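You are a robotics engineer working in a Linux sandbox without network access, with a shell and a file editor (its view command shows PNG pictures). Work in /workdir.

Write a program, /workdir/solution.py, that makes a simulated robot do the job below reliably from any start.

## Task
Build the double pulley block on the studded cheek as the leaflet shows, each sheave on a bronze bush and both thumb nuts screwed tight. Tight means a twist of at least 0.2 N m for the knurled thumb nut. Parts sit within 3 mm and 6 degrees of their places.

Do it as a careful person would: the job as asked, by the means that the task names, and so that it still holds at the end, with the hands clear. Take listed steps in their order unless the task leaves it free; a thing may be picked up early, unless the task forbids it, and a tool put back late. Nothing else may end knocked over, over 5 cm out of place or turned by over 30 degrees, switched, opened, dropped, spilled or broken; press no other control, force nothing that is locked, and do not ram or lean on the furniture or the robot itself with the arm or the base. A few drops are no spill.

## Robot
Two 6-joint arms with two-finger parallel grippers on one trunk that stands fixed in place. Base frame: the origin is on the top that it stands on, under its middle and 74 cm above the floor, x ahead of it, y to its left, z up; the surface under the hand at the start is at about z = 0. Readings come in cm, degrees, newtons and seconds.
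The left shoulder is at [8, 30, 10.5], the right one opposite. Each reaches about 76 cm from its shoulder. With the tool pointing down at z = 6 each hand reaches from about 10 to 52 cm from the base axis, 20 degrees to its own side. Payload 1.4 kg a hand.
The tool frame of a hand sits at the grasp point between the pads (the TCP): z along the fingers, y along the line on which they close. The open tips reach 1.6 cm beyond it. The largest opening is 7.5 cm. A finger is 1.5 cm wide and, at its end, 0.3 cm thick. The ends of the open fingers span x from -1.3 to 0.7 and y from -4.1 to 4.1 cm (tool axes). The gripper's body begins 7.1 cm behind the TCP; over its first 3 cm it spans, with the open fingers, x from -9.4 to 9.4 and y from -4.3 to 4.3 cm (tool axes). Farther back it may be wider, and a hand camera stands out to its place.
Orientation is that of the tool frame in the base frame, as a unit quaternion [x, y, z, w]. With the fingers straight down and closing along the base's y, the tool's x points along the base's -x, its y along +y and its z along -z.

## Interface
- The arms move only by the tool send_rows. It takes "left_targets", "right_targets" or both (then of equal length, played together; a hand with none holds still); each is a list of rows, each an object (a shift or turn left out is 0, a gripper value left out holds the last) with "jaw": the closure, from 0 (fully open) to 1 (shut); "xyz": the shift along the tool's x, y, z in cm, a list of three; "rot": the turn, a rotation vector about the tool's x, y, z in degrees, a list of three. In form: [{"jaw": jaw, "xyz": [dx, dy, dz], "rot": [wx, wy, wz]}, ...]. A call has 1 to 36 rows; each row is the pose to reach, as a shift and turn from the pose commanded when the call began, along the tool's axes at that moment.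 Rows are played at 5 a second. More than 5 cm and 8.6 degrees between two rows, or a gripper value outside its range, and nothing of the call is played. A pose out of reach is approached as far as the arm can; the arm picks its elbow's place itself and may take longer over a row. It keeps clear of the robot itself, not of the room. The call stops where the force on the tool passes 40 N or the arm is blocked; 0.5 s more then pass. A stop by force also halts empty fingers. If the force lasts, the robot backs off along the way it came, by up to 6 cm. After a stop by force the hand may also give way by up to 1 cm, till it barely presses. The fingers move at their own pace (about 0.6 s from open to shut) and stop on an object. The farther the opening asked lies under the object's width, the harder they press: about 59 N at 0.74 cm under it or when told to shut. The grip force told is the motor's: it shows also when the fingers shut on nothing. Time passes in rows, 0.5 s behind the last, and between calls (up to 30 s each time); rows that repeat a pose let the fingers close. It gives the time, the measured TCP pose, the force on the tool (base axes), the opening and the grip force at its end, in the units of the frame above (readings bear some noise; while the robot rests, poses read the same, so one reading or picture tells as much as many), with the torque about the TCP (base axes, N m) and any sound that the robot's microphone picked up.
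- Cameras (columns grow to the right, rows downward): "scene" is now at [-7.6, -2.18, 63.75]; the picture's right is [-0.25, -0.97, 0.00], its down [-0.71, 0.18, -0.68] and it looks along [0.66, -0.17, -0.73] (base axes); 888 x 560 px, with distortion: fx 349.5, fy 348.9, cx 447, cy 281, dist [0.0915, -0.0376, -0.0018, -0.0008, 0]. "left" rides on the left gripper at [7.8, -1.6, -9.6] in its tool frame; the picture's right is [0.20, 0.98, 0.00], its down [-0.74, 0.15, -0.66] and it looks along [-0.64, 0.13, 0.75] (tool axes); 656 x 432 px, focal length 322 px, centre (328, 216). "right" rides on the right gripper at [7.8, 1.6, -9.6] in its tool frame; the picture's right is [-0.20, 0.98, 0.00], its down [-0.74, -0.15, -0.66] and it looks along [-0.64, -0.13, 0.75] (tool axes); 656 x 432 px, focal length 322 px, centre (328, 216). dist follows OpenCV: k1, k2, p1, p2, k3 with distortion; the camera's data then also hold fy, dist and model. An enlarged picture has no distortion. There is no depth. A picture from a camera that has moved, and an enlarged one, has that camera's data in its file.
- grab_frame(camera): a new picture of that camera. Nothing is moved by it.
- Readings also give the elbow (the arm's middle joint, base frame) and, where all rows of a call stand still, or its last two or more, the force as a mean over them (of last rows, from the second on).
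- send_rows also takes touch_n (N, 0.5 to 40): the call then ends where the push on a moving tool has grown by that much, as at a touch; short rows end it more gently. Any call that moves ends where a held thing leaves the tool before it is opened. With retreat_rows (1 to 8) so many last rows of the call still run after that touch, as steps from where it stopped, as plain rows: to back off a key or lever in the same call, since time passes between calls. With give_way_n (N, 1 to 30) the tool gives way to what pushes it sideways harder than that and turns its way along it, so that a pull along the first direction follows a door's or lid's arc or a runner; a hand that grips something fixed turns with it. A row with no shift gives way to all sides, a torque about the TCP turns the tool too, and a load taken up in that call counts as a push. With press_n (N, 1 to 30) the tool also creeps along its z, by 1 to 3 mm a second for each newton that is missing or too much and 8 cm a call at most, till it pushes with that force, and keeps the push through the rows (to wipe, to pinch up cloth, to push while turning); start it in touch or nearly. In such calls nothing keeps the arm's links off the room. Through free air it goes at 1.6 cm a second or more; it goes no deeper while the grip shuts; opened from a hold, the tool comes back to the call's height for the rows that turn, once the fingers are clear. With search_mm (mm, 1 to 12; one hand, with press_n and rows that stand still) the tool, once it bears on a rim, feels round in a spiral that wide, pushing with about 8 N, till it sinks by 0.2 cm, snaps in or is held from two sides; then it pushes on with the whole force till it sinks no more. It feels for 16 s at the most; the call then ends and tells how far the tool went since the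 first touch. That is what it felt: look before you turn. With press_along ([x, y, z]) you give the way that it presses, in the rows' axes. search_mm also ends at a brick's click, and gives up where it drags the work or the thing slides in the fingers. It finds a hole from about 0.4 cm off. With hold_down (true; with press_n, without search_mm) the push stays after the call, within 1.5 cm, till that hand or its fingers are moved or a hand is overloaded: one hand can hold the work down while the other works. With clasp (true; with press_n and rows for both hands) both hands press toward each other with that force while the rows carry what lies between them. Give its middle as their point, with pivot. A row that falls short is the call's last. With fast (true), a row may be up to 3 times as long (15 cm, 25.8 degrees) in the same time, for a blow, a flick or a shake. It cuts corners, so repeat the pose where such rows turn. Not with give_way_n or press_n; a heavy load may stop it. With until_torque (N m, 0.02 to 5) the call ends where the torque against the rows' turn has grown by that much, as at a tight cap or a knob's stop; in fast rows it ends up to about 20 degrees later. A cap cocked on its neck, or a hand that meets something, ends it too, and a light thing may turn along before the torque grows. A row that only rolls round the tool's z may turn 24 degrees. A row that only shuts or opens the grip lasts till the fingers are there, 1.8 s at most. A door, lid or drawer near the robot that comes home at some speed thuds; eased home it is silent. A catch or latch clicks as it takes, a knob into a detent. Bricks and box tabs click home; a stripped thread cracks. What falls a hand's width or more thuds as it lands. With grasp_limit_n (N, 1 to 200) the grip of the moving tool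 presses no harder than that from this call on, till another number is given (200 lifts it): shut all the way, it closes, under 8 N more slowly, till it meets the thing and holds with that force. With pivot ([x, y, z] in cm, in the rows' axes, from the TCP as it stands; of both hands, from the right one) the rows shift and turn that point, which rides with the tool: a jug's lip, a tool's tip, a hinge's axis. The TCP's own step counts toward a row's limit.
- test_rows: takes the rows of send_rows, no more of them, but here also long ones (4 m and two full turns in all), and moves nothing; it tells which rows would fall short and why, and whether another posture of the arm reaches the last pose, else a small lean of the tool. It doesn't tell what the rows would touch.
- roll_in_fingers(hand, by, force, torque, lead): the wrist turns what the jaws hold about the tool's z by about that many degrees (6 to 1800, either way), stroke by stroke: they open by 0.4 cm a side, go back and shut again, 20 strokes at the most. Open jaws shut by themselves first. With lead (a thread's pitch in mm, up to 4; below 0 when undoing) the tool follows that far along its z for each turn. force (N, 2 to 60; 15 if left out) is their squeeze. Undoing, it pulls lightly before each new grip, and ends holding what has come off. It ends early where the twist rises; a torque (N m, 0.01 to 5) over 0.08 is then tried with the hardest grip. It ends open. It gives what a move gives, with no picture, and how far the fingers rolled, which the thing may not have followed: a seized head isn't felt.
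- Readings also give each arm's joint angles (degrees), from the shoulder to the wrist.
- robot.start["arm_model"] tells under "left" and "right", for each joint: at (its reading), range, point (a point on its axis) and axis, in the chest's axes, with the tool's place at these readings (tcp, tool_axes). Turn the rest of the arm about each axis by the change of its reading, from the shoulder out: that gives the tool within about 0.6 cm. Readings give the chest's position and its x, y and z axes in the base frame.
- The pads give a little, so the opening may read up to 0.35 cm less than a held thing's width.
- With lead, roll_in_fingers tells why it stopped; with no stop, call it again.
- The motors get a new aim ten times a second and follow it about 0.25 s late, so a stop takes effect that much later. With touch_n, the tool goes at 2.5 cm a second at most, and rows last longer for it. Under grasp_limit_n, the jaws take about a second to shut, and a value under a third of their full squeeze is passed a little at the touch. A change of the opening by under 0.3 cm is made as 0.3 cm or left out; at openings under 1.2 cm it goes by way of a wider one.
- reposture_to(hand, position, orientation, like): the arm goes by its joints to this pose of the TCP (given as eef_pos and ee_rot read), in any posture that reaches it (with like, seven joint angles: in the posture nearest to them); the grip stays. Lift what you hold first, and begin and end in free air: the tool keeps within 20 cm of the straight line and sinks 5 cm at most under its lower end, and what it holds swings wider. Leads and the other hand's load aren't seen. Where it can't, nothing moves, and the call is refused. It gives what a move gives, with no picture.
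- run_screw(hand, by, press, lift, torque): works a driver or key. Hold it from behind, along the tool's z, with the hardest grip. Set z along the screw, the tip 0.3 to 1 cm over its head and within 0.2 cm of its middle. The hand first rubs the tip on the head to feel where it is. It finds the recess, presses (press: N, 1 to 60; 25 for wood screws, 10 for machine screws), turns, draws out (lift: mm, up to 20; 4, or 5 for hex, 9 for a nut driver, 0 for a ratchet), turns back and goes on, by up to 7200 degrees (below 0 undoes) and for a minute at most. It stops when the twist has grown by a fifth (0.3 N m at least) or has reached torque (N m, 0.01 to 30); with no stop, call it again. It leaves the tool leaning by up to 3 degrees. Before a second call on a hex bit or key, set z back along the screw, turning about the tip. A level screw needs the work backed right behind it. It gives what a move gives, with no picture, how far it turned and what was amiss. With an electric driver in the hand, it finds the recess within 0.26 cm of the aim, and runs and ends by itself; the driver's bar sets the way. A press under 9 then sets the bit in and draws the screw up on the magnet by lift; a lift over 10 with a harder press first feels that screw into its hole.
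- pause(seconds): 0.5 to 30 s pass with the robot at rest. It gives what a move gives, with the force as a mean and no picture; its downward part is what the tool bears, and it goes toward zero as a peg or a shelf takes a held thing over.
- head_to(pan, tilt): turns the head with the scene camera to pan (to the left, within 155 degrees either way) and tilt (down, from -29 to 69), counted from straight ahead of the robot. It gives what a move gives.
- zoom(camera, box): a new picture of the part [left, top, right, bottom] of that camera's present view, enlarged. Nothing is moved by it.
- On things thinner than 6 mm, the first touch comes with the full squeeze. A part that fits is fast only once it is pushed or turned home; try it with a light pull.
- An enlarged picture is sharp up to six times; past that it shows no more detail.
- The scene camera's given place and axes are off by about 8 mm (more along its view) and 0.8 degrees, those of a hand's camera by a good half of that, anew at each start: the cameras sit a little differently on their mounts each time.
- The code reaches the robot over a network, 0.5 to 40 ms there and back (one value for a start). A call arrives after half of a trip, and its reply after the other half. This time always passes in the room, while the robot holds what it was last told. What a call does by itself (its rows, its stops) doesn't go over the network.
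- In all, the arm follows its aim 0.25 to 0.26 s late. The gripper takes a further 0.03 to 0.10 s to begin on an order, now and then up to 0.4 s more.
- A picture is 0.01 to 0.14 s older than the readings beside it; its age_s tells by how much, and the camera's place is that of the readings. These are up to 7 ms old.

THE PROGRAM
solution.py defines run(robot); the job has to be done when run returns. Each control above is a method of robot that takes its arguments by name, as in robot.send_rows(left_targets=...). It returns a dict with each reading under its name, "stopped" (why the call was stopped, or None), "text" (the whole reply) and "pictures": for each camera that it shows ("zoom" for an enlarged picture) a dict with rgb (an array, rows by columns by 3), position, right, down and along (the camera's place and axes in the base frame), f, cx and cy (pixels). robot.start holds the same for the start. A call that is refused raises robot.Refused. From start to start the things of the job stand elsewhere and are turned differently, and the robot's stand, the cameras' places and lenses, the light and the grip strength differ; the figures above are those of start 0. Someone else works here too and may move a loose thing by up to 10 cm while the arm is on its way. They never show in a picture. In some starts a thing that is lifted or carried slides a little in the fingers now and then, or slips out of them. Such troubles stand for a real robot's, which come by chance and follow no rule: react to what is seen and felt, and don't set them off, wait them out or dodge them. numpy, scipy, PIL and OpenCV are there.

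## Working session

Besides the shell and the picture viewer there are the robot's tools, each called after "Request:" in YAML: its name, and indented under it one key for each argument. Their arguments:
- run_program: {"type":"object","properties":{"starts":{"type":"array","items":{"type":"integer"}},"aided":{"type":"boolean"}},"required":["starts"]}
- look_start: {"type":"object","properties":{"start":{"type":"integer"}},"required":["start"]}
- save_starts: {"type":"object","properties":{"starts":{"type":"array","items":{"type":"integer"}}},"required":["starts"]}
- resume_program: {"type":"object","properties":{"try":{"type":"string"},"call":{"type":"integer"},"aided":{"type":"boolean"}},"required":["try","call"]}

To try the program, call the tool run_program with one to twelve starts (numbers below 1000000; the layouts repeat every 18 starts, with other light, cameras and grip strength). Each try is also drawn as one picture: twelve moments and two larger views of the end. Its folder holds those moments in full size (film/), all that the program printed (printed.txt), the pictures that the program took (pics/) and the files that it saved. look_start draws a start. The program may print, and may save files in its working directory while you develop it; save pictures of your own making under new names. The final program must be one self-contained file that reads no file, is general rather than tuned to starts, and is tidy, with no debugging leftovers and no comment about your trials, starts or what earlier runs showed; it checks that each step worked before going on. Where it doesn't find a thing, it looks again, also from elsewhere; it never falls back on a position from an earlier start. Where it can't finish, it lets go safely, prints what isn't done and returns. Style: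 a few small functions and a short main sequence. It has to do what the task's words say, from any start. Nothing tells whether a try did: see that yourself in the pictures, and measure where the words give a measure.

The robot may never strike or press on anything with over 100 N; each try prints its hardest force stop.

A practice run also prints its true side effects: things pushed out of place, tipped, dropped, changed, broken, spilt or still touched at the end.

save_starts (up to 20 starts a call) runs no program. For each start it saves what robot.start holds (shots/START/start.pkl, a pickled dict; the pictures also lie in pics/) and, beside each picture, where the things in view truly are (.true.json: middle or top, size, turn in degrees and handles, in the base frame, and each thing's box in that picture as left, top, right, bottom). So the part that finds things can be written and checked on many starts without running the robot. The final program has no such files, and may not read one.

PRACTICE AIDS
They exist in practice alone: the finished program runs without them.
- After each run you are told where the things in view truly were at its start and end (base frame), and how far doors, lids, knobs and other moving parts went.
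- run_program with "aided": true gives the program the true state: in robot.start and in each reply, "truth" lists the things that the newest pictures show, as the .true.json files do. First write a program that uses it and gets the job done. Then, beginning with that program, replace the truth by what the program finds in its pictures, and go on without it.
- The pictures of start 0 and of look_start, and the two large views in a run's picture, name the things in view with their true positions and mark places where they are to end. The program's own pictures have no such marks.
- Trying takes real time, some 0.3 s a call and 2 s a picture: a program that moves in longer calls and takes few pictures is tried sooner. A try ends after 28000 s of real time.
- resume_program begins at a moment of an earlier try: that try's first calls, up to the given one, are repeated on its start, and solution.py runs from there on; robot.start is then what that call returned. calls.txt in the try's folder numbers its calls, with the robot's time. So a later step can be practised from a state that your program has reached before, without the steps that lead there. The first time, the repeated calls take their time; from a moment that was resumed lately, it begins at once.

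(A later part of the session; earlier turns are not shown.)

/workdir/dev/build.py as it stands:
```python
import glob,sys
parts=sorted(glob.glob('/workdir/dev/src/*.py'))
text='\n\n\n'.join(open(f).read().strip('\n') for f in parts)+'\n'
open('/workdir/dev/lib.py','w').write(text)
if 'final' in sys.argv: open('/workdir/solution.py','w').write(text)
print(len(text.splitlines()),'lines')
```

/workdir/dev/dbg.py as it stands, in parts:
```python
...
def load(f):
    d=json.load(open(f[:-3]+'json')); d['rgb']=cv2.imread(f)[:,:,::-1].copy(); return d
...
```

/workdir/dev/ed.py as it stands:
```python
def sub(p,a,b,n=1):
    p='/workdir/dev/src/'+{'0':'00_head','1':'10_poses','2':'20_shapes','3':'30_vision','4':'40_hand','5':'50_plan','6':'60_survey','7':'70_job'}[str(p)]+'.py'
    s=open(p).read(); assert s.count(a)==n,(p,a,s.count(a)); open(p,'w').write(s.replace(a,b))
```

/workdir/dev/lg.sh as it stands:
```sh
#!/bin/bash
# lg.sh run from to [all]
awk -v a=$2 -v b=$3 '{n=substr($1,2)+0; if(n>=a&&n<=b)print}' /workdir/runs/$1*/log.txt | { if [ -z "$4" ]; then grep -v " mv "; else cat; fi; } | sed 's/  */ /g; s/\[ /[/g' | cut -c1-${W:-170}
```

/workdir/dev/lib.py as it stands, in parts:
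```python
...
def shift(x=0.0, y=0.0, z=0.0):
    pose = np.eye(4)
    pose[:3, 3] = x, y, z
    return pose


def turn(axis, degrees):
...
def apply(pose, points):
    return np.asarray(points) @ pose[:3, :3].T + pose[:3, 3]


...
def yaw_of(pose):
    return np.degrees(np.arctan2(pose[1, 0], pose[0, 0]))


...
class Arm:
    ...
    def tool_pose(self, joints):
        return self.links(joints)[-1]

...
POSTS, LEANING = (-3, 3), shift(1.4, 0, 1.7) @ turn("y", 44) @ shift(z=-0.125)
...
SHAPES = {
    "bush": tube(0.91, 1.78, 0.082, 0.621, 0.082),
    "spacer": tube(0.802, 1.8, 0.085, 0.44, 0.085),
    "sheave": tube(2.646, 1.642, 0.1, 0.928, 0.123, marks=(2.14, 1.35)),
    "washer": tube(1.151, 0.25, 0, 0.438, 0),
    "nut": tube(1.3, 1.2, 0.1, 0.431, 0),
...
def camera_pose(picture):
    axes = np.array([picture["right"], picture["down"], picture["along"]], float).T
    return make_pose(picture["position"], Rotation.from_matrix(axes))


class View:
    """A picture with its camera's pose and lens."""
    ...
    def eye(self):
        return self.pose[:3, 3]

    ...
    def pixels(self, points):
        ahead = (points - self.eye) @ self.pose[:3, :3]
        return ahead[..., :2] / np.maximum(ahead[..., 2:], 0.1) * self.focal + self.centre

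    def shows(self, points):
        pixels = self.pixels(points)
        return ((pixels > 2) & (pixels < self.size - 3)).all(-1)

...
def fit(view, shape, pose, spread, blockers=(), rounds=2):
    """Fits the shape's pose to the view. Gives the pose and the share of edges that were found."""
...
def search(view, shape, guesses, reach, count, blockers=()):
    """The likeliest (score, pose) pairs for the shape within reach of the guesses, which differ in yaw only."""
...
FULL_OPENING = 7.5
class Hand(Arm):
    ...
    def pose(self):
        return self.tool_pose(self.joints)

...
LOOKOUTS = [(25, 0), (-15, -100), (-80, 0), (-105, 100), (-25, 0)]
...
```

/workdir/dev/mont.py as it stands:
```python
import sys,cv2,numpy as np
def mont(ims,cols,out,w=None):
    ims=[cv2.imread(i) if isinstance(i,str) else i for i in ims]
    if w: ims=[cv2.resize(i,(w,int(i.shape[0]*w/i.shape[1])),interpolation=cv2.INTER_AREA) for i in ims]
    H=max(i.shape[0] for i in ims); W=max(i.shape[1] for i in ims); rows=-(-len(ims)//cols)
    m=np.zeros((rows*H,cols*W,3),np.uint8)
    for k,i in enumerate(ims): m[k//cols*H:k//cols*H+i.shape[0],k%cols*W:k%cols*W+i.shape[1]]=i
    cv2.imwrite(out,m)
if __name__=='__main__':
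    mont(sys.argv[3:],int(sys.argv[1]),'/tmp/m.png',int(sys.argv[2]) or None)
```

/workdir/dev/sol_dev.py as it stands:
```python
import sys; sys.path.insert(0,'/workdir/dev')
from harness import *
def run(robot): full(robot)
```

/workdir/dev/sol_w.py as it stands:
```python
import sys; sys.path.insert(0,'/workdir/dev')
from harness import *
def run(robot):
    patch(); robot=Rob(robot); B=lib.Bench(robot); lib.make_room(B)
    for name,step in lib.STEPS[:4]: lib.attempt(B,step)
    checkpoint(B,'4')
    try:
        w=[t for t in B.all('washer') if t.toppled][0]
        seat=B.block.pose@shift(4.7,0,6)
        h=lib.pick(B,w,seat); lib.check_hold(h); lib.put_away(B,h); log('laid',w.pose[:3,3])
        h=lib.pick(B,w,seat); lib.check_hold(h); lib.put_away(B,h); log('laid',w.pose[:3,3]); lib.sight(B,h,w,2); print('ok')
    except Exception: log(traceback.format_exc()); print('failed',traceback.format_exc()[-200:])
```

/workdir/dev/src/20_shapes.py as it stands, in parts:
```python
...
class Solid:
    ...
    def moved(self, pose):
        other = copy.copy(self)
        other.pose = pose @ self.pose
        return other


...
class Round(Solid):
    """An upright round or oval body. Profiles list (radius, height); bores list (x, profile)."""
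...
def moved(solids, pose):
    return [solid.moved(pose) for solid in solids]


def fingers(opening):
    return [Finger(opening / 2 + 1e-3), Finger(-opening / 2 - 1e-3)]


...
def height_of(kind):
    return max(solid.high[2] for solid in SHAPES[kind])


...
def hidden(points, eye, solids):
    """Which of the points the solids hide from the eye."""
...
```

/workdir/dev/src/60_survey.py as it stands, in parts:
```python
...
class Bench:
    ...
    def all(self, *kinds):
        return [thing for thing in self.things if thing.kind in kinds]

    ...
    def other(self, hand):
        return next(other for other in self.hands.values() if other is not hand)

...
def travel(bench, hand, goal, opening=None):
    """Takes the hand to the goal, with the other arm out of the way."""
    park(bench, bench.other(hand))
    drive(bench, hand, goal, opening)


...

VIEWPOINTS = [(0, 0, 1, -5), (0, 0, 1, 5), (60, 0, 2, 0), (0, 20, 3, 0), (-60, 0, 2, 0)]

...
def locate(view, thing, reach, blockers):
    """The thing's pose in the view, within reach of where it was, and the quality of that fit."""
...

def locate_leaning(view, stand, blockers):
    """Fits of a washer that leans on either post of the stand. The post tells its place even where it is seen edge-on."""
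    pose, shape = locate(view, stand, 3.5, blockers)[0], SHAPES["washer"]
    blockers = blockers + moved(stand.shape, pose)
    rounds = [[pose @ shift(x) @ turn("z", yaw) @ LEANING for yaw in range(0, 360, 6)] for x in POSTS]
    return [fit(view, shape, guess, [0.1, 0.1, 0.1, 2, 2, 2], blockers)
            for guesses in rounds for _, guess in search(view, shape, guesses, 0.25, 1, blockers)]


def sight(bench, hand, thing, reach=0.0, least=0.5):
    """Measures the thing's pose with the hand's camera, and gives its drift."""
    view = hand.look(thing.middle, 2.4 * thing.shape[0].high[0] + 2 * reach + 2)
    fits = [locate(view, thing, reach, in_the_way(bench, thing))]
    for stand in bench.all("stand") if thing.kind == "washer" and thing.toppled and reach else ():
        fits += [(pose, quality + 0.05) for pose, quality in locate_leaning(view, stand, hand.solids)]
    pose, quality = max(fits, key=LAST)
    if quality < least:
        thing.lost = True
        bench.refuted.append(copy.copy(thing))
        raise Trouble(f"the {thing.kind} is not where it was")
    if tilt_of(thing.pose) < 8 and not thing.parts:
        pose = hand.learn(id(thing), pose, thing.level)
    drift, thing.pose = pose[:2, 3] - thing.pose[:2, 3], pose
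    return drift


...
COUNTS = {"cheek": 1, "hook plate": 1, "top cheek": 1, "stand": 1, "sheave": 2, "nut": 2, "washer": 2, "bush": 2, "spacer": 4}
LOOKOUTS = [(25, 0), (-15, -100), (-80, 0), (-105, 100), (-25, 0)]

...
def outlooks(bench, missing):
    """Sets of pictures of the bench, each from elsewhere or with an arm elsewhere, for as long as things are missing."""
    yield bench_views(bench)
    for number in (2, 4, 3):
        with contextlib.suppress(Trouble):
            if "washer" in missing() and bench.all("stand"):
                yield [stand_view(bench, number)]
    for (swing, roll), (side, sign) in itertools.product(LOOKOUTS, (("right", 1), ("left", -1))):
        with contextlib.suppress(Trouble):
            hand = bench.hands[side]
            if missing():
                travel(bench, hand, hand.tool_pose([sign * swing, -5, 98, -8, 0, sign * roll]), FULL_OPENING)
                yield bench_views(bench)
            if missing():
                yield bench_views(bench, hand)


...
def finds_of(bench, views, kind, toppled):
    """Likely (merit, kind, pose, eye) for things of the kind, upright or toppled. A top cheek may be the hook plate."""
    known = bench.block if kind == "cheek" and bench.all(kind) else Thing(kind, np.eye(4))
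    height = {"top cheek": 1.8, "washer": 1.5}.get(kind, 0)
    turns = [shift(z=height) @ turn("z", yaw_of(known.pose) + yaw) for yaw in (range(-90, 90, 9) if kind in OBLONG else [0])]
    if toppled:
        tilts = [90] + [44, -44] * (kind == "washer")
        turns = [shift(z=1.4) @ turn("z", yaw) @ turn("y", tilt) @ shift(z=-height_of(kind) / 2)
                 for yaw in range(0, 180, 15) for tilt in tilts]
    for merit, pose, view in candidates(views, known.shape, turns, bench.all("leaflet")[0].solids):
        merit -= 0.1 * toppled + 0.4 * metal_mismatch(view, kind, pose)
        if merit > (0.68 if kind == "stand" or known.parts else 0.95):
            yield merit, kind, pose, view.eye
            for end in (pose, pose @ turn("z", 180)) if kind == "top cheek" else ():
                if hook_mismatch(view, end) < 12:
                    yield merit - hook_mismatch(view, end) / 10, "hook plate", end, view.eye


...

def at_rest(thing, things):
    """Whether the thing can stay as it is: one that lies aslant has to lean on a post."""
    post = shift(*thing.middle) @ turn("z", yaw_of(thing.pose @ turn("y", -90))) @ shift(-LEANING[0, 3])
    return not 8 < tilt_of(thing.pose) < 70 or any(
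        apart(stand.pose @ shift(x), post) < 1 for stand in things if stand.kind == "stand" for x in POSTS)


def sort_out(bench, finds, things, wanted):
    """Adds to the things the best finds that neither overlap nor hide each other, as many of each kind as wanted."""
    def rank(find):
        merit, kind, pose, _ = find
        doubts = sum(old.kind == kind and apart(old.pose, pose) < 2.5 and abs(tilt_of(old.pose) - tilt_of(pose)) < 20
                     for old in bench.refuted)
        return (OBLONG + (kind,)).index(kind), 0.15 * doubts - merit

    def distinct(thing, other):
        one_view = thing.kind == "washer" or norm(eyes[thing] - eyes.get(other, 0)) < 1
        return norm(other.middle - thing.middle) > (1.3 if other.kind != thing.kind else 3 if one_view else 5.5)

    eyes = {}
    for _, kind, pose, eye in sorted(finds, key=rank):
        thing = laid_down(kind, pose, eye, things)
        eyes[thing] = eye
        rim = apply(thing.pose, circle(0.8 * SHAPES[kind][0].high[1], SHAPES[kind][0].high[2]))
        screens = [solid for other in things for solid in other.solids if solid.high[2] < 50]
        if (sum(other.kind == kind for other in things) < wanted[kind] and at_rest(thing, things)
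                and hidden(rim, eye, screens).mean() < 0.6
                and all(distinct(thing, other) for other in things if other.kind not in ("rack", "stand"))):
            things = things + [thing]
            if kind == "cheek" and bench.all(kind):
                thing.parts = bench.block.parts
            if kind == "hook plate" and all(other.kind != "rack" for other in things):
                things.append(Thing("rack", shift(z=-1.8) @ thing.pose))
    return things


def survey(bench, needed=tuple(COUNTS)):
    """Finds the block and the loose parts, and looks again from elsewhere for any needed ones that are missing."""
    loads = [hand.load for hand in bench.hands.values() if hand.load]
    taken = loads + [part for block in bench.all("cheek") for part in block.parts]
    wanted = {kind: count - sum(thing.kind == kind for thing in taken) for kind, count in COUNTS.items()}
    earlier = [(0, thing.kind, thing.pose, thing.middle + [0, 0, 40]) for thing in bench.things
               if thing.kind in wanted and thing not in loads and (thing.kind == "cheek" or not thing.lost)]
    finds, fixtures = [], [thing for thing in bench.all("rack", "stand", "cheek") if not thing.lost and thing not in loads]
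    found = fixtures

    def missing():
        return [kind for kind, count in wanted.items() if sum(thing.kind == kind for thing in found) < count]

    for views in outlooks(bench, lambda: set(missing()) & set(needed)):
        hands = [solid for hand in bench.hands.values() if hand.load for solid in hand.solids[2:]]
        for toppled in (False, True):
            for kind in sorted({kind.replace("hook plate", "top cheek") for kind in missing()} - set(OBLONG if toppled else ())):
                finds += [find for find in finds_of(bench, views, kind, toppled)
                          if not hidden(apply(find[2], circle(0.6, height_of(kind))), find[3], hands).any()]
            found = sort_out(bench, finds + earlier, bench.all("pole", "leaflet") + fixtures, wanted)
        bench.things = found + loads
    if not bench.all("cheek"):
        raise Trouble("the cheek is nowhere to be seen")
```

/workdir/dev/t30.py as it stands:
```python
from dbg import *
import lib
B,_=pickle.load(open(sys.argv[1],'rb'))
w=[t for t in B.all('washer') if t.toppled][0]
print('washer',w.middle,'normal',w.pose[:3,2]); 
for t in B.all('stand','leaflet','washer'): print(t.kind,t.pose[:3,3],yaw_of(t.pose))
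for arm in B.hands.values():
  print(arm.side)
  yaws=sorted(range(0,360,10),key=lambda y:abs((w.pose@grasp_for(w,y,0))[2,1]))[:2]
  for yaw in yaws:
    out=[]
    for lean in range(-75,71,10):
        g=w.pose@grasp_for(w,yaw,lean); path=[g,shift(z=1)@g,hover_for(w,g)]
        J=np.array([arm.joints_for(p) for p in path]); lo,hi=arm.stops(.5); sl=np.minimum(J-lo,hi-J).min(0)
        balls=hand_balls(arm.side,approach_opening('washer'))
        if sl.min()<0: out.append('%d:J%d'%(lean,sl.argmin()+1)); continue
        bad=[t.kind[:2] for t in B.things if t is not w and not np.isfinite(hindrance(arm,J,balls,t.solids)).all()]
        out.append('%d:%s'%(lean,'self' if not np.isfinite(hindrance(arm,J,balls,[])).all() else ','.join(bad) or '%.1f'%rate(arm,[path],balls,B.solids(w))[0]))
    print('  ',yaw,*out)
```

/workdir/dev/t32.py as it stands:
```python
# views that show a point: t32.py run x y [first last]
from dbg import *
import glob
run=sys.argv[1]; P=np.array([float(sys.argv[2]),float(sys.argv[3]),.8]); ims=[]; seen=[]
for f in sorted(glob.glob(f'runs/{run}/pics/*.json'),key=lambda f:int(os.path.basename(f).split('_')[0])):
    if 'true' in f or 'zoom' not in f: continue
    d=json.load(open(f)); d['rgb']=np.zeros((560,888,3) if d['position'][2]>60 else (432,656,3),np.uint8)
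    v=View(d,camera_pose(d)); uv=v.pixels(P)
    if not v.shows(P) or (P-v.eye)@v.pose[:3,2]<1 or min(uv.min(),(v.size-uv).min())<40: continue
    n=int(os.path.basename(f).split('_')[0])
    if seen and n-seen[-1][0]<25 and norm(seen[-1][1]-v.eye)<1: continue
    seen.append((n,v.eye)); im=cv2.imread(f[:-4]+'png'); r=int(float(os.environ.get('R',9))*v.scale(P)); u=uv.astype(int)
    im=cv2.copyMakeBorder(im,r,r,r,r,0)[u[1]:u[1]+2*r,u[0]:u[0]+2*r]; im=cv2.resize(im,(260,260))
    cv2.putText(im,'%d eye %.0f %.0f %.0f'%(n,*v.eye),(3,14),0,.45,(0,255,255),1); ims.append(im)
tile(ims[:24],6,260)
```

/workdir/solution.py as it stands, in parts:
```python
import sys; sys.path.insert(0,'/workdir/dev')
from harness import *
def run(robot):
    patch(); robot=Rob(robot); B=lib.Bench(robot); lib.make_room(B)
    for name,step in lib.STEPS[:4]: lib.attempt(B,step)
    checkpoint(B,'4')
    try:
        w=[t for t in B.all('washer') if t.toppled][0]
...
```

View /tmp/m.png

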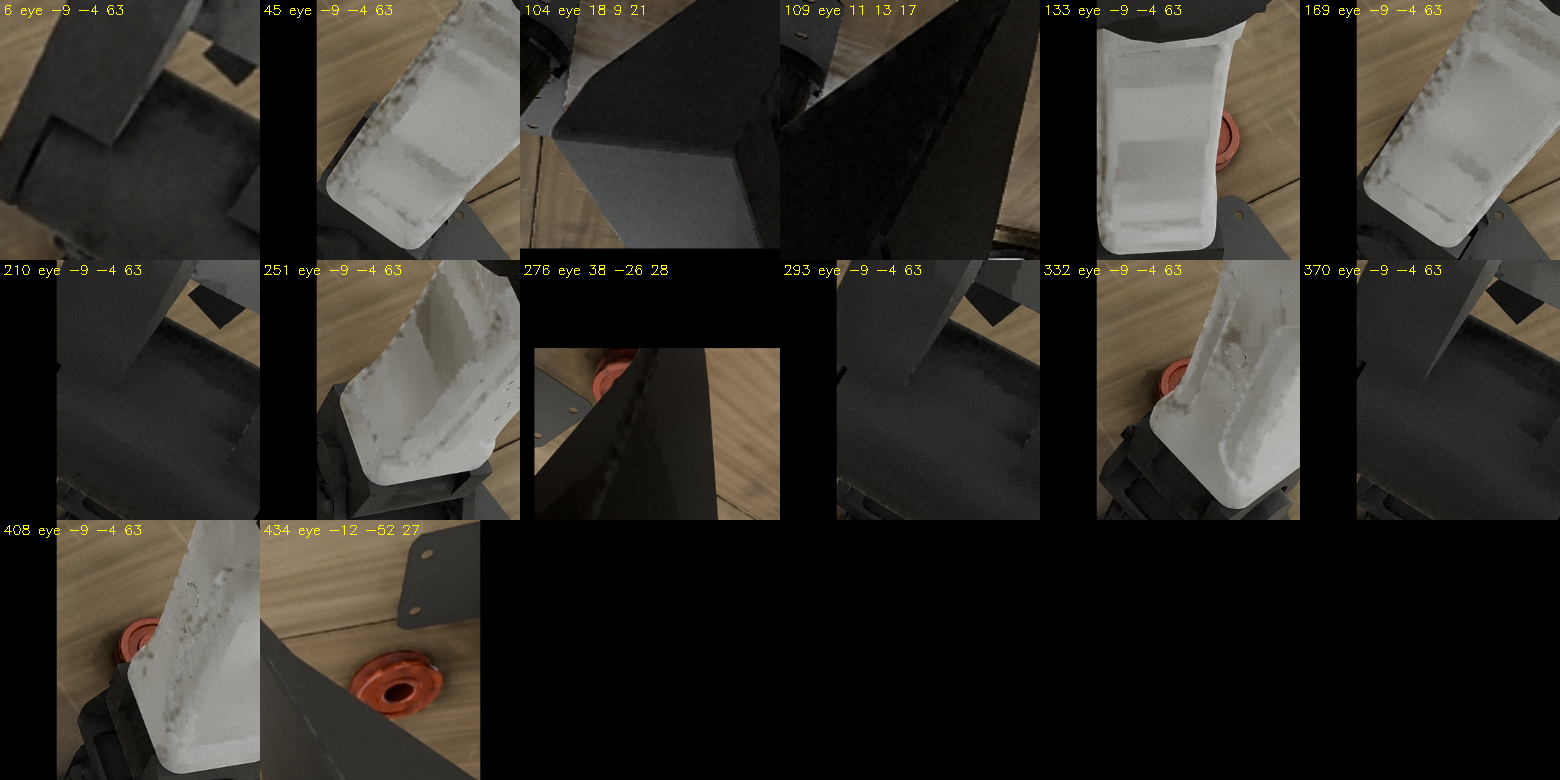

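```bash
cd /workdir; export PYTHONPATH=dev:$PYTHONPATH OMP_NUM_THREADS=1; cat > dev/t33.py <<'EOF'
from dbg import *
B,_=pickle.load(open('runs/030_start86/cp_4.pkl','rb'))
h=B.hands['right']
G=np.array([[x,y,1.] for x in np.arange(-4,30,2.) for y in np.arange(-34,-60,-2.)])
def vis(swing,roll,op,j=(-5,98,-8),j5=0):
    T=h.tool_pose([swing,*j,j5,roll]); v=View(h.lens,T@h.mount)
    uv=v.pixels(G); ok=v.shows(G)&((G-v.eye)@v.pose[:3,2]>1)&(norm(G[:,:2]-v.eye[:2],axis=1)<1.6*v.eye[2])
    bl=moved(fingers(op),T)+[Round([(6,0),(6,16)]).moved(shift(6,-30))]
    for d in ([0,0,0],[2,0,0],[-2,0,0],[0,2,0],[0,-2,0]): ok&=~hidden(G+d,v.eye,bl)&v.shows(G+d)
    return ok
def show(*cs):
    rows=[c.reshape(17,13) for c in cs]
    for i in range(16,-1,-1): print('%3d'%(-4+2*i),*[''.join('#' if a else '.' for a in r[i]) for r in rows],sep='   ')
print('open / shut for', LOOKOUTS[1],LOOKOUTS[3],'  y=-34..-58')
show(vis(-15,-100,7.5),vis(-105,100,7.5),vis(-15,-100,0),vis(-105,100,0),vis(-15,-112,0),vis(-95,112,0),vis(0,-112,0))
EOF
python3 dev/t33.py
```

```text
open / shut for (-15, -100) (-105, 100)   y=-34..-58
 28   #############   ........#####   ###..........   ...###.......   ##....#######   #............   .............
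 26   #############   .........####   ####.........   #######......   ###..........   ##...........   #............
 24   #############   .........####   ####.........   #######......   ###..........   ###..........   #............
 22   ##.##########   .........####   #####........   #######......   ####.........   ####.........   ##...........
 20   #...#########   .........####   ######.......   ########.....   ####.........   ####.........   ##...........
 18   #....########   .........####   ######.......   #########....   ####.........   #####........   ###..........
 16   #.....#######   #........####   ######.......   #########....   ####.........   ########.....   ###..........
 14   ##......#####   ###......####   ######.......   ##########...   ####.........   #########....   ###..........
 12   .#.......####   .###.....####   .#####.......   .##########..   .###.........   .#########...   .##..........
 10   ..........###   ..###....####   ..####.......   ..#########..   ..##.........   ..########...   ..##.........
  8   ...........##   ..####...####   ..#####......   ..#########..   ..##.........   ..#########.#   ..##.........
  6   .............   ..####...####   ...#####.....   ..#########..   ...#.........   ..###########   ...##........
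  4   .............   ..#####.#####   ...#####.....   ..#########..   ...##........   ..###########   ....##.......
  2   .............   ..###########   ...######....   ..##########.   ...##........   ..###########   ....##.......
  0   .............   .############   ....####.....   .############   ...##........   .############   .............
 -2   .............   ..###########   ....###......   ..###########   ....##.......   ..###########   .............
 -4   .............   ...##########   ....#........   ...##########   .............   ..#########..   .............
```

```bash
cd /workdir; export PYTHONPATH=dev:$PYTHONPATH OMP_NUM_THREADS=1; R=14 python3 dev/t32.py 030_start86 27 -63
```

```text
(no output)
```

View /tmp/m.png

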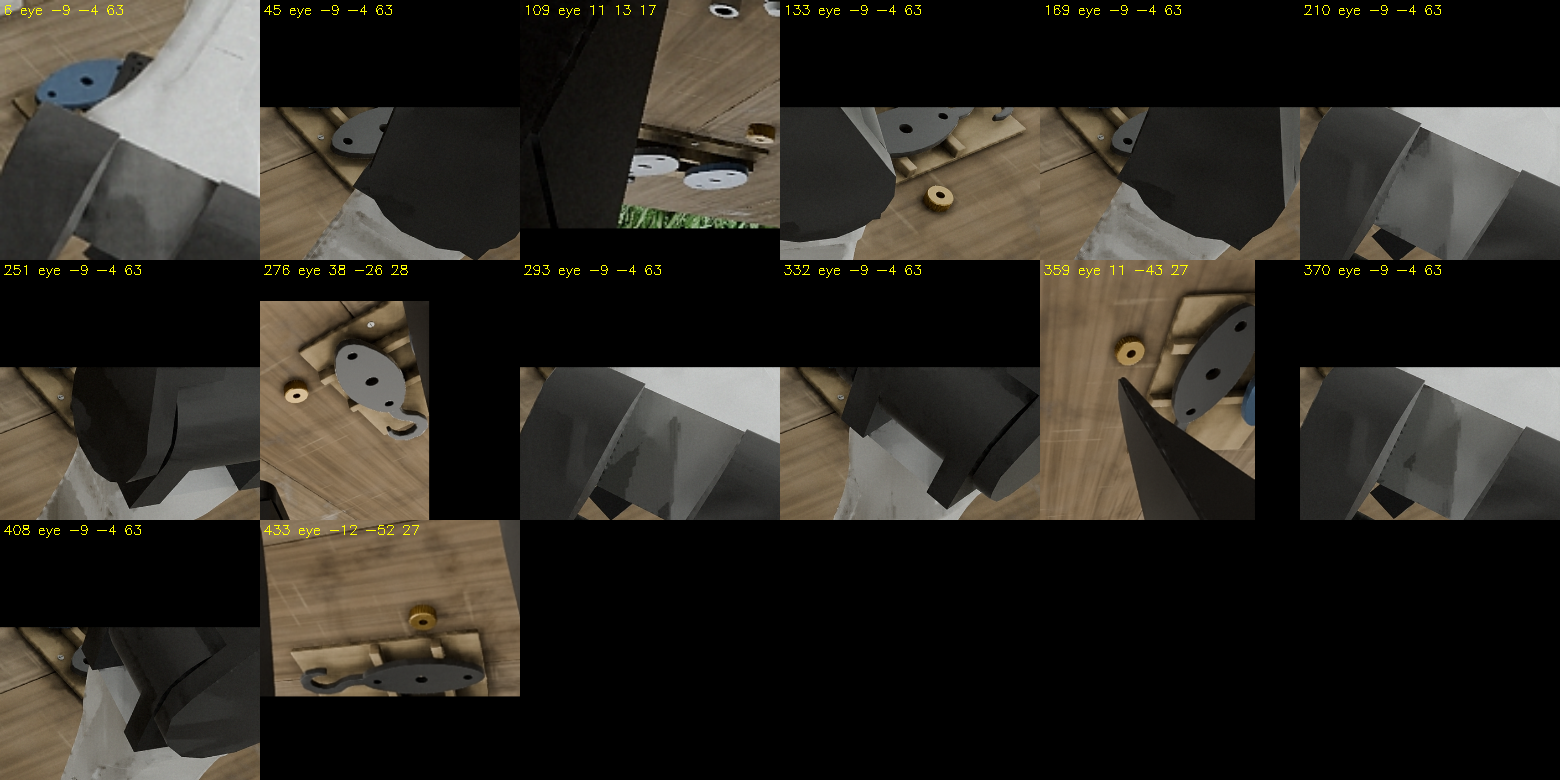

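```bash
cd /workdir; export PYTHONPATH=dev:$PYTHONPATH OMP_NUM_THREADS=1; cat > /tmp/e4.py <<'EOF'
from ed import sub
import re
p='/workdir/dev/src/60_survey.py'; s=open(p).read()
a=s.index('def at_rest('); b=s.index('def sort_out('); s=s[:a]+s[b:]
a=s.index('def locate_leaning('); b=s.index('def sight(')
s=s[:a]+'''def leaning_fits(view, stand, blockers=()):
    """Fits of a washer that leans on either post of a stand in that pose; the post tells its place even edge-on."""
    shape, blockers = SHAPES["washer"], list(blockers) + moved(SHAPES["stand"], stand)
    rings = [[stand @ shift(x) @ turn("z", yaw) @ LEANING for yaw in range(0, 360, 6)] for x in POSTS]
    return [fit(view, shape, guess, [0.1, 0.1, 0.1, 2, 2, 2], blockers)
            for ring in rings for _, guess in search(view, shape, ring, 0.25, 1, blockers)]


'''+s[b:]
open(p,'w').write(s)
sub(6,'''        fits += [(pose, quality + 0.05) for pose, quality in locate_leaning(view, stand, hand.solids)]
''','''        place, _ = locate(view, stand, 3.5, hand.solids)
        fits += [(pose, quality + 0.05) for pose, quality in leaning_fits(view, place, hand.solids)]
''')
sub(6,'''        if (sum(other.kind == kind for other in things) < wanted[kind] and at_rest(thing, things)
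                and hidden(rim, eye, screens).mean() < 0.6
''','''        if (sum(other.kind == kind for other in things) < wanted[kind] and hidden(rim, eye, screens).mean() < 0.6
''')
sub(6,'''        tilts = [90] + [44, -44] * (kind == "washer")
        turns = [shift(z=1.4) @ turn("z", yaw) @ turn("y", tilt) @ shift(z=-height_of(kind) / 2)
                 for yaw in range(0, 180, 15) for tilt in tilts]
''','''        turns = [shift(z=1.4) @ turn("z", yaw) @ turn("y", 90) @ shift(z=-height_of(kind) / 2) for yaw in range(0, 180, 15)]
    for stand in bench.all("stand") if toppled and kind == "washer" else ():
        for view in (view for middle, half, view in views if abs(stand.middle - middle)[:2].max() < half + 1):
            yield from ((1.5 * quality, kind, pose, view.eye) for pose, quality in leaning_fits(view, stand.pose) if quality > 0.7)
''')
sub(6,'''            found = sort_out(bench, finds + earlier, bench.all("pole", "leaflet") + fixtures, wanted)
        bench.things = found + loads
''','''            found = sort_out(bench, finds + earlier, bench.all("pole", "leaflet") + fixtures, wanted)
            bench.things = found + loads
''')
sub(6,'''LOOKOUTS = [(25, 0), (-15, -100), (-80, 0), (-105, 100), (-25, 0)]''',
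'''LOOKOUTS = [(25, 0, 7.5), (-15, -100, 7.5), (-105, 100, 0.5), (-70, 0, 7.5), (-25, 0, 7.5)]  # swing, roll, opening''')
sub(6,'''    for (swing, roll), (side, sign) in''','''    for (swing, roll, opening), (side, sign) in''')
sub(6,'''                travel(bench, hand, hand.tool_pose([sign * swing, -5, 98, -8, 0, sign * roll]), FULL_OPENING)
''','''                joints = [sign * (swing + 6 * bench.setbacks * (-1) ** bench.setbacks), -5, 98, -8, 0, sign * roll]
                travel(bench, hand, hand.tool_pose(joints), opening)
''')
sub(6,'''VIEWPOINTS = [(0, 0, 1, -5), (0, 0, 1, 5), (60, 0, 2, 0), (0, 20, 3, 0), (-60, 0, 2, 0)]''',
'''VIEWPOINTS = [(0, 0, 1, -5), (0, 0, 1, 5), (60, 0, 2, 0), (0, 20, 3, 0), (-60, 0, 2, 0)]  # roll, lean, ahead, aside''')
EOF
python3 /tmp/e4.py; python3 dev/build.py; cat > dev/t34.py <<'EOF'
from dbg import *
import glob
for run in sys.argv[1:]:
    try: B,n0=pickle.load(open(f'runs/{run}/cp_4.pkl','rb'))
    except Exception as e: print(run,e); continue
    st=B.all('stand')[0]; out=[]; eyes=[]
    st.pose=inv(B.scene_error)@st.pose
    for f in sorted(glob.glob(f'runs/{run}/pics/*zoom.json'),key=lambda f:int(os.path.basename(f).split('_')[0]))[:200]:
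        if 'true' in f: continue
        d=json.load(open(f))
        if d['position'][2]<60 or d['f']<500: continue
        d['rgb']=np.zeros((560,888,3),np.uint8); v=View(d,camera_pose(d))
        if not v.shows(apply(st.pose,[[-5,0,1],[5,0,1]])).all(): continue
        v.rgb=load(f[:-4]+'png')['rgb']; t=time.time()
        out.append(' '.join('%.2f(%.0f)'%(q,yaw_of(inv(st.pose)@P@turn('y',-90))) for P,q in leaning_fits(v,st.pose)))
        if len(out)>2: break
    print(run,'lean' if int(run.split('start')[1])%18 in(7,8,14) else '    ',*out,'%.1fs'%(time.time()-t),sep=' | ')
EOF
python3 dev/t34.py $(cd runs; ls -d 030* 029* 028*)
```

```text
1499 lines
028_start36 |      | 0.54(86) 0.72(90) | 0.28(154) 0.35(-102) | 0.32(86) 0.61(90) | 0.3s
028_start38 |      | 0.39(-46) 0.34(46) | 0.37(-47) 0.31(59) | 0.4s
028_start44 | lean | 0.75(21) 0.33(68) | 0.80(22) 0.31(68) | 0.76(22) 0.29(67) | 0.4s
028_start50 | lean | 0.79(14) 0.34(64) | 0.76(13) 0.28(-6) | 0.81(14) 0.26(42) | 0.4s
028_start51 |      | 0.41(67) 0.32(62) | 0.38(-108) 0.48(-114) | 0.43(65) 0.36(59) | 0.5s
028_start52 |      | 0.67(90) 0.29(69) | 0.58(90) 0.38(-114) | 0.66(90) 0.44(63) | 0.4s
029_start38 |      | 0.41(-44) 0.44(43) | 0.30(-55) 0.28(44) | 0.36(104) 0.36(-89) | 0.5s
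029_start39 |      | 0.28(-7) 0.32(-108) | 0.62(91) 0.48(78) | 0.65(91) 0.24(69) | 0.5s
029_start44 | lean | 0.84(23) 0.29(67) | 0.76(21) 0.39(71) | 0.29(-59) 0.28(70) | 0.5s
029_start46 |      | 0.44(43) 0.35(78) | 0.36(42) 0.74(88) | 0.44(40) 0.72(89) | 0.5s
029_start50 | lean | 0.80(13) 0.44(40) | 0.78(13) 0.33(-4) | 0.81(14) 0.32(39) | 0.5s
029_start52 |      | 0.39(82) 0.25(66) | 0.71(89) 0.41(-114) | 0.61(86) 0.27(71) | 0.6s
030_start61 | lean | 0.45(45) 0.76(159) | 0.37(44) 0.78(158) | 0.38(47) 0.77(159) | 0.6s
030_start62 | lean | 0.55(20) 0.35(61) | 0.57(22) 0.35(46) | 0.19(-126) 0.31(-144) | 0.5s
030_start68 | lean | 0.84(14) 0.27(38) | 0.83(14) 0.30(36) | 0.80(13) 0.46(93) | 0.4s
030_start79 | lean | 0.56(49) 0.83(158) | 0.34(48) 0.83(158) | 0.35(48) 0.82(157) | 0.3s
030_start80 | lean | 0.58(24) 0.38(65) | 0.54(24) 0.29(60) | 0.66(18) 0.51(29) | 0.3s
030_start86 | lean | 0.78(14) 0.43(39) | 0.79(14) 0.40(-41) | 0.81(15) 0.36(40) | 0.3s
```

```bash
cd /workdir; export PYTHONPATH=dev:$PYTHONPATH OMP_NUM_THREADS=1; cat > /tmp/e5.py <<'EOF'
from ed import sub
sub(6,'''def candidates(views, shape, turns, blockers):''','''def shows_face(pose, eye):
    return abs(pose[:3, 2] @ (pose[:3, 3] - eye)) > 0.3 * norm(pose[:3, 3] - eye)


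def candidates(views, shape, turns, blockers):''')
sub(6,'''            place = middle + [x, y, 0]
            poses = [shift(*place) @ pose for pose in turns if abs(pose[:3, 2] @ (place - view.eye)) > 0.3 * norm(place - view.eye)]
''','''            poses = [pose for pose in shift(*middle + [x, y, 0]) @ turns if shows_face(pose, view.eye)]
''')
sub(6,'''            yield from ((1.5 * quality, kind, pose, view.eye) for pose, quality in leaning_fits(view, stand.pose) if quality > 0.7)
''','''            yield from ((1.5 * quality, kind, pose, view.eye) for pose, quality in leaning_fits(view, stand.pose)
                        if quality > 0.68 and shows_face(pose, view.eye))
''')
EOF
python3 /tmp/e5.py; python3 dev/build.py; sed -i 's/for P,q in leaning_fits(v,st.pose))/for P,q in leaning_fits(v,st.pose) if shows_face(P,v.eye))/' dev/t34.py; python3 dev/t34.py $(cd runs; ls -d 030* 029* 028*)
```

```text
1503 lines
028_start36 |      |  | 0.28(154) 0.35(-102) |  | 0.5s
028_start38 |      | 0.39(-46) | 0.37(-47) | 0.5s
028_start44 | lean |  |  |  | 0.5s
028_start50 | lean |  |  |  | 0.5s
028_start51 |      |  | 0.38(-108) 0.48(-114) |  | 0.5s
028_start52 |      |  | 0.38(-114) |  | 0.5s
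029_start38 |      | 0.41(-44) | 0.30(-55) | 0.36(104) 0.36(-89) | 0.5s
029_start39 |      | 0.28(-7) 0.32(-108) |  |  | 0.5s
029_start44 | lean |  |  | 0.29(-59) | 0.5s
029_start46 |      |  |  |  | 0.5s
029_start50 | lean |  |  |  | 0.3s
029_start52 |      |  | 0.41(-114) |  | 0.4s
030_start61 | lean | 0.76(159) | 0.78(158) | 0.77(159) | 0.5s
030_start62 | lean |  |  | 0.19(-126) 0.31(-144) | 0.3s
030_start68 | lean |  |  |  | 0.5s
030_start79 | lean | 0.83(158) | 0.83(158) | 0.82(157) | 0.5s
030_start80 | lean |  |  |  | 0.3s
030_start86 | lean |  | 0.40(-41) |  | 0.4s
```

```bash
cd /workdir; sed -i 's/if quality > 0.68 and shows_face/if quality > 0.65 and shows_face/' dev/src/60_survey.py; python3 dev/build.py; cp dev/sol_dev.py solution.py
```

```text
1503 lines
```

Request:
run_program:
  starts: [98,104,94,95,96,101]
  aided: true

```text
start 98: the program ran to its end; ended at 726 s after 635 calls; force stops 0; side effects: none; picture: runs/031_start98/film.png
truly, at the start (base frame, cm): studded cheek middle [41.9, -24.2, 3.9], turned 59.0 degrees; hook plate middle [59.7, -36.4, 2.2], turned -45.0 degrees; top cheek middle [64.0, -28.9, 2.2], turned -44.0 degrees; bronze bush middle [34.7, -15.6, 0.9], turned 104.0 degrees; rope sheave middle [14.8, 1.3, 0.8], turned -123.0 degrees; steel spacer middle [39.2, -8.7, 0.9], turned 91.0 degrees; steel spacer middle [38.0, -1.1, 0.9], turned 113.0 degrees; bronze bush middle [50.6, -17.3, 0.9], turned 172.0 degrees; rope sheave middle [23.2, 15.6, 0.8], turned -80.0 degrees; steel spacer middle [41.2, -12.6, 0.9], turned 138.0 degrees; steel spacer middle [14.1, 21.7, 0.9], turned -10.0 degrees; thick washer middle [52.7, -8.1, 2.3], turned -45.0 degrees; knurled thumb nut middle [31.5,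 -9.7, 0.6], turned 156.0 degrees; knurled thumb nut middle [52.1, -44.7, 0.6], turned 136.0 degrees; pulley leaflet middle [64.3, 6.0, 13.3], turned -46.0 degrees
truly, at the end (base frame, cm): studded cheek middle [23.6, -0.1, 3.9], turned 90.0 degrees; hook plate middle [23.7, 3.3, 3.0], turned 90.0 degrees; top cheek middle [23.6, -0.1, 5.6], turned 90.0 degrees; rope sheave middle [23.6, -0.1, 1.6], turned -120.0 degrees; rope sheave middle [23.7, 0.0, 4.2], turned 112.0 degrees; thick washer middle [49.7, -4.6, 1.6], turned -50.0 degrees; thick washer middle [23.6, 4.6, 6.1], turned -164.0 degrees; knurled thumb nut middle [31.5, -9.7, 0.6], turned 156.0 degrees; knurled thumb nut middle [52.1, -44.7, 0.6], turned 136.0 degrees
[480] Setback: there is no way to grip the washer
[514] Setback: there is no way to grip the washer
[545] Setback: there is no way to grip the washer
[575] Setback: there is no way to grip the washer
[605] Setback: there is no way to grip the washer
[635] Setback: there is no way to grip the washer
[635] Not done: putting on a washer, putting on a nut, putting on a nut, tightening a nut, tightening a nut

start 104: the program ran to its end; ended at 1946 s after 1446 calls; force stops 9, the hardest at 54 N; side effects: none; picture: runs/031_start104/film.png
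truly, at the start (base frame, cm): studded cheek middle [3.3, -51.5, 3.9], turned 156.0 degrees; hook plate middle [27.6, -62.9, 2.2], turned -93.0 degrees; top cheek middle [35.7, -60.3, 2.2], turned -90.0 degrees; bronze bush middle [39.9, -19.8, 0.9], turned 167.0 degrees; rope sheave middle [13.8, -39.7, 0.8], turned -28.0 degrees; steel spacer middle [21.0, -19.6, 0.9], turned -21.0 degrees; steel spacer middle [15.8, -17.8, 0.9], turned 103.0 degrees; bronze bush middle [14.1, -13.4, 0.9], turned 77.0 degrees; rope sheave middle [54.3, -11.6, 0.8], turned 11.0 degrees; steel spacer middle [42.6, 3.1, 0.9], turned 176.0 degrees; steel spacer middle [33.6, -9.9, 0.9], turned 131.0 degrees; thick washer middle [41.7, -33.4, 1.6], turned -107.0 degrees; thick washer middle [41.5, -38.0, 2.3], turned -90.0 degrees; knurled thumb nut middle [20.0, -57.8, 0.6], turned 180.0 degrees; knurled thumb nut middle [34.4, -45.7, 0.6], turned 44.0 degrees; pulley leaflet middle [60.7, -42.5, 13.3], turned -89.0 degrees
truly, at the end (base frame, cm): studded cheek middle [18.1, -0.7, 3.9], turned -109.0 degrees; hook plate middle [19.1, 2.5, 3.0], turned 71.0 degrees; top cheek middle [18.1, -0.7, 5.6], turned 72.0 degrees; rope sheave middle [18.0, -0.7, 4.2], turned 131.0 degrees; rope sheave middle [18.1, -0.7, 1.6], turned -40.0 degrees; thick washer middle [19.6, 3.7, 6.1], turned -102.0 degrees; knurled thumb nut middle [16.6, -5.2, 6.8], turned -92.0 degrees; knurled thumb nut middle [19.6, 3.7, 6.8], turned 92.0 degrees
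[528] Setback: the sheave is not in the fingers
[878] Setback: the washer is not where it was
[997] Setback: the cheek is not where it was
[1036] Setback: the cheek is not where it was
[1446] The block is built and both nuts are tight.

start 94: the program ran to its end; ended at 1350 s after 913 calls; force stops 0; side effects: none; picture: runs/031_start94/film.png
truly, at the start (base frame, cm): studded cheek middle [30.6, -3.4, 3.9], turned -89.0 degrees; hook plate middle [26.5, -32.9, 2.2], turned -90.0 degrees; top cheek middle [35.7, -30.3, 2.2], turned -90.0 degrees; bronze bush middle [44.6, 17.5, 0.9], turned -46.0 degrees; rope sheave middle [27.4, 9.1, 0.8], turned 125.0 degrees; steel spacer middle [29.9, -12.5, 0.9], turned 162.0 degrees; steel spacer middle [36.5, -17.4, 0.9], turned -88.0 degrees; bronze bush middle [23.8, 26.5, 0.9], turned 46.0 degrees; rope sheave middle [51.5, 25.3, 0.8], turned 160.0 degrees; steel spacer middle [38.7, 4.2, 0.9], turned 128.0 degrees; steel spacer middle [36.3, 12.5, 0.9], turned 157.0 degrees; thick washer middle [41.5, -2.1, 2.3], turned -86.0 degrees; thick washer middle [41.5, -8.0, 2.3], turned -90.0 degrees; knurled thumb nut middle [12.7, -19.1, 0.6], turned 150.0 degrees; knurled thumb nut middle [18.1, -24.2, 0.6], turned 34.0 degrees; pulley leaflet middle [56.0, -10.9, 13.3], turned -92.0 degrees
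truly, at the end (base frame, cm): studded cheek middle [19.6, -1.1, 3.9], turned -111.0 degrees; hook plate middle [20.9, 2.0, 3.0], turned 68.0 degrees; top cheek middle [19.6, -1.1, 5.6], turned 68.0 degrees; bronze bush middle [19.7, -1.1, 4.3], turned -64.0 degrees; rope sheave middle [19.7, -1.1, 4.2], turned 166.0 degrees; steel spacer middle [17.9, -5.4, 4.3], turned 68.0 degrees; knurled thumb nut middle [17.9, -5.5, 6.8], turned 143.0 degrees; knurled thumb nut middle [21.3, 3.3, 6.8], turned 47.0 degrees
[326] Setback: the sheave is not in the fingers
[913] The block is built and both nuts are tight.

start 95: the program ran to its end; ended at 761 s after 658 calls; force stops 0; side effects: none; picture: runs/031_start95/film.png
truly, at the start (base frame, cm): studded cheek middle [21.8, -4.0, 3.9], turned -88.0 degrees; hook plate middle [32.4, -38.2, 2.2], turned -91.0 degrees; top cheek middle [40.7, -35.3, 2.2], turned -90.0 degrees; bronze bush middle [29.7, 14.8, 0.9], turned 76.0 degrees; rope sheave middle [36.8, 11.5, 0.8], turned 94.0 degrees; steel spacer middle [28.3, -7.7, 0.9], turned 66.0 degrees; steel spacer middle [44.8, 22.0, 0.9], turned 158.0 degrees; bronze bush middle [27.7, 19.5, 0.9], turned 117.0 degrees; rope sheave middle [46.1, 3.0, 0.8], turned -98.0 degrees; steel spacer middle [30.1, 1.3, 0.9], turned 41.0 degrees; steel spacer middle [35.7, 33.4, 0.9], turned 73.0 degrees; thick washer middle [46.5, -7.0, 2.3], turned -90.0 degrees; thick washer middle [46.5, -13.0, 2.3], turned -90.0 degrees; knurled thumb nut middle [46.5, -22.4, 0.6], turned -59.0 degrees; knurled thumb nut middle [38.0, -4.1, 0.6], turned -119.0 degrees; pulley leaflet middle [62.7, 2.4, 13.3], turned -91.0 degrees
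truly, at the end (base frame, cm): studded cheek middle [18.4, -1.2, 3.9], turned -89.0 degrees; hook plate middle [18.3, 2.2, 3.0], turned 91.0 degrees; top cheek middle [18.4, -1.3, 5.6], turned 91.0 degrees; rope sheave middle [18.4, -1.1, 1.6], turned 36.0 degrees; steel spacer middle [18.5, -5.9, 4.3], turned 66.0 degrees; rope sheave middle [18.3, -1.2, 4.2], turned -37.0 degrees; steel spacer middle [18.3, 3.5, 4.3], turned -26.0 degrees; thick washer middle [46.5, -7.0, 2.3], turned -90.0 degrees; thick washer middle [46.5, -13.0, 2.3], turned -90.0 degrees; knurled thumb nut middle [46.5, -22.4, 0.6], turned -59.0 degrees; knurled thumb nut middle [38.0, -4.1, 0.6], turned -119.0 degrees
[431] Setback: the washer is not where it was
[476] Setback: the washer is not where it was
[521] Setback: the washer is not where it was
[565] Setback: the washer is not where it was
[609] Setback: the washer is not where it was
[654] Setback: the washer is not where it was
[658] Not done: putting on a washer, putting on a washer, putting on a nut, putting on a nut, tightening a nut, tightening a nut

start 96: the program ran to its end; ended at 1553 s after 1037 calls; force stops 0; side effects: none; picture: runs/031_start96/film.png
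truly, at the start (base frame, cm): studded cheek middle [49.4, -30.9, 3.9], turned 101.0 degrees; hook plate middle [32.8, -38.1, 2.2], turned -90.0 degrees; top cheek middle [40.7, -35.3, 2.2], turned -90.0 degrees; bronze bush middle [40.5, -13.8, 0.9], turned -106.0 degrees; rope sheave middle [30.8, 15.9, 0.8], turned -103.0 degrees; steel spacer middle [35.3, 2.7, 0.9], turned -113.0 degrees; steel spacer middle [42.2, 5.4, 0.9], turned 153.0 degrees; bronze bush middle [43.6, 11.5, 0.9], turned 120.0 degrees; rope sheave middle [30.6, -12.4, 0.8], turned -115.0 degrees; steel spacer middle [32.4, 25.9, 0.9], turned -120.0 degrees; steel spacer middle [20.3, 20.9, 0.9], turned 100.0 degrees; thick washer middle [45.9, -8.8, 0.9], turned -91.0 degrees; thick washer middle [46.5, -13.0, 2.3], turned -90.0 degrees; knurled thumb nut middle [27.9, -3.4, 0.6], turned -144.0 degrees; knurled thumb nut middle [15.3, -4.7, 0.6], turned -21.0 degrees; pulley leaflet middle [66.4, -9.6, 13.3], turned -91.0 degrees
truly, at the end (base frame, cm): studded cheek middle [18.9, 3.9, 3.9], turned 113.0 degrees; hook plate middle [17.6, 7.1, 3.0], turned 113.0 degrees; top cheek middle [18.9, 3.9, 5.6], turned 113.0 degrees; rope sheave middle [18.9, 3.9, 1.6], turned -143.0 degrees; bronze bush middle [18.9, 3.9, 1.7], turned 84.0 degrees; rope sheave middle [18.9, 3.9, 4.2], turned -41.0 degrees; thick washer middle [17.1, 8.3, 6.1], turned 31.0 degrees; knurled thumb nut middle [17.1, 8.3, 6.8], turned 174.0 degrees; knurled thumb nut middle [20.7, -0.4, 6.8], turned 35.0 degrees
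[271] Setback: the hook plate is not in the fingers
[343] Setback: the bush is not where it was
[647] Setback: the cheek is not where it was
[690] Setback: the cheek is not where it was
[778] Setback: the cheek is not where it was
[1037] The block is built and both nuts are tight.

start 101: the program ran to its end; ended at 1328 s after 846 calls; force stops 0; side effects: none; picture: runs/031_start101/film.png
truly, at the start (base frame, cm): studded cheek middle [27.2, -13.5, 3.9], turned 79.0 degrees; hook plate middle [31.5, -37.9, 2.2], turned -90.0 degrees; top cheek middle [39.2, -35.7, 2.2], turned -89.0 degrees; bronze bush middle [28.4, 9.9, 0.9], turned -78.0 degrees; rope sheave middle [37.3, 8.4, 0.8], turned 105.0 degrees; steel spacer middle [47.6, 6.9, 0.9], turned -141.0 degrees; steel spacer middle [35.8, -8.4, 0.9], turned 116.0 degrees; bronze bush middle [17.9, -3.1, 0.9], turned -61.0 degrees; rope sheave middle [14.4, 3.4, 0.8], turned -111.0 degrees; steel spacer middle [18.7, -10.7, 0.9], turned -36.0 degrees; steel spacer middle [47.4, 28.2, 0.9], turned 152.0 degrees; thick washer middle [46.6, -8.9, 0.9], turned -82.0 degrees; thick washer middle [46.5, -13.0, 2.3], turned -90.0 degrees; knurled thumb nut middle [23.6, -25.2, 0.6], turned 16.0 degrees; knurled thumb nut middle [48.4, -26.5, 0.6], turned 102.0 degrees; pulley leaflet middle [65.4, -10.8, 13.3], turned -91.0 degrees
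truly, at the end (base frame, cm): studded cheek middle [25.9, -1.0, 3.9], turned 42.0 degrees; hook plate middle [28.4, 1.3, 3.0], turned 42.0 degrees; top cheek middle [25.8, -1.1, 5.6], turned -139.0 degrees; rope sheave middle [25.9, -1.0, 4.2], turned -13.0 degrees; steel spacer middle [29.4, 2.1, 4.3], turned -178.0 degrees; rope sheave middle [25.9, -1.0, 1.6], turned -173.0 degrees; steel spacer middle [22.4, -4.2, 4.3], turned 5.0 degrees; thick washer middle [29.3, 2.1, 6.1], turned -20.0 degrees; knurled thumb nut middle [29.3, 2.1, 6.8], turned 89.0 degrees; knurled thumb nut middle [22.4, -4.2, 6.8], turned 51.0 degrees
[118] Setback: the bush is not where it was
[846] The block is built and both nuts are tight.
```

```bash
cd /workdir; export PYTHONPATH=dev:$PYTHONPATH OMP_NUM_THREADS=1; W=260 dev/lg.sh 031_start95 425 530; ls runs/031_start95/d04[3-9]* | tr '\n' ' '; python3 dev/t30.py runs/031_start98/cp_15.pkl
```

```text
[427 569] see r cheek q0.66 [0.02 -0.05 -0.04 -0.01 -0.17 -0.22] z0.20 tilt0.1 true[-0.39 0.43] 
[428 569] seat top cheek q0.75 dz -0.03
[428 569] CHECKPOINT 14 real 1064 cpu 203 [0. -0.2 0.1 -2. -1.6 -0.6] [-0. -0.2 0.6 -0.6 -2.2 1.2] [0.1 -0.2]
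[428 569] STEP 14 putting on a washer
[428 569] grasp washer right [48.7 -7.83 0. ] tilt0 lean0
[431 578] see r washer q0.33 [0. 0. 0. 0. 0. 0.] z0.00 tilt0.0 true[-2.2 0.83] 
[431 578] SETBACK the washer is not where it was < attempt add_part pick sight
[473 592] SORT le(54,2,0.0)0 ch(19,-2,0.2)0 ra(33,-35,0.0)0 st(56,-90,0.0)0 nu(38,-5,0.0)139 nu(47,-23,0.0)137 wa(49,-14,0.0)122 wa(49,-8,0.0)125
[473 592] grasp washer right [48.7 -7.83 0. ] tilt0 lean0
[476 610] see r washer q0.32 [0. 0. 0. 0. 0. 0.] z0.00 tilt0.0 true[-2.2 0.83] 
[476 610] SETBACK the washer is not where it was < attempt add_part pick sight
[518 623] SORT le(54,2,0.0)0 ch(19,-2,0.2)0 ra(33,-35,0.0)0 st(56,-90,0.0)0 nu(38,-5,0.0)140 nu(47,-23,0.0)136 wa(49,-14,0.0)123 wa(49,-8,0.0)125
[518 623] grasp washer right [48.7 -7.83 0. ] tilt0 lean0
[521 643] see r washer q0.35 [0. 0. 0. 0. 0. 0.] z0.00 tilt0.0 true[-2.2 0.83] 
[521 643] SETBACK the washer is not where it was < attempt add_part pick sight
runs/031_start95/d0431.jpg runs/031_start95/d0476.jpg washer [ 30.73 -88.96   1.15] normal [ 0.91  0.41 -0.01]
leaflet [56.93 -0.97  0.  ] -44.80140139406326
stand [50.79 -6.19  0.  ] -43.305294882530575
washer [ 30.62 -89.01   1.15] -162.59017754805092
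left
   180 -75:J3 -65:J3 -55:J3 -45:J3 -35:J3 -25:J3 -15:J3 -5:J3 5:J4 15:J4 25:J4 35:J4 45:J4 55:J4 65:J4
   0 -75:J4 -65:J4 -55:J4 -45:J4 -35:J4 -25:J4 -15:J4 -5:J4 5:J6 15:J3 25:J3 35:J3 45:J3 55:J3 65:J3
right
   180 -75:J4 -65:J4 -55:J4 -45:J4 -35:J4 -25:J4 -15:J4 -5:J4 5:J4 15:J4 25:J4 35:J4 45:J4 55:J4 65:J4
   0 -75:J4 -65:J4 -55:J4 -45:J4 -35:J4 -25:J4 -15:J4 -5:J4 5:J4 15:J4 25:J4 35:J4 45:J4 55:J4 65:J4
```

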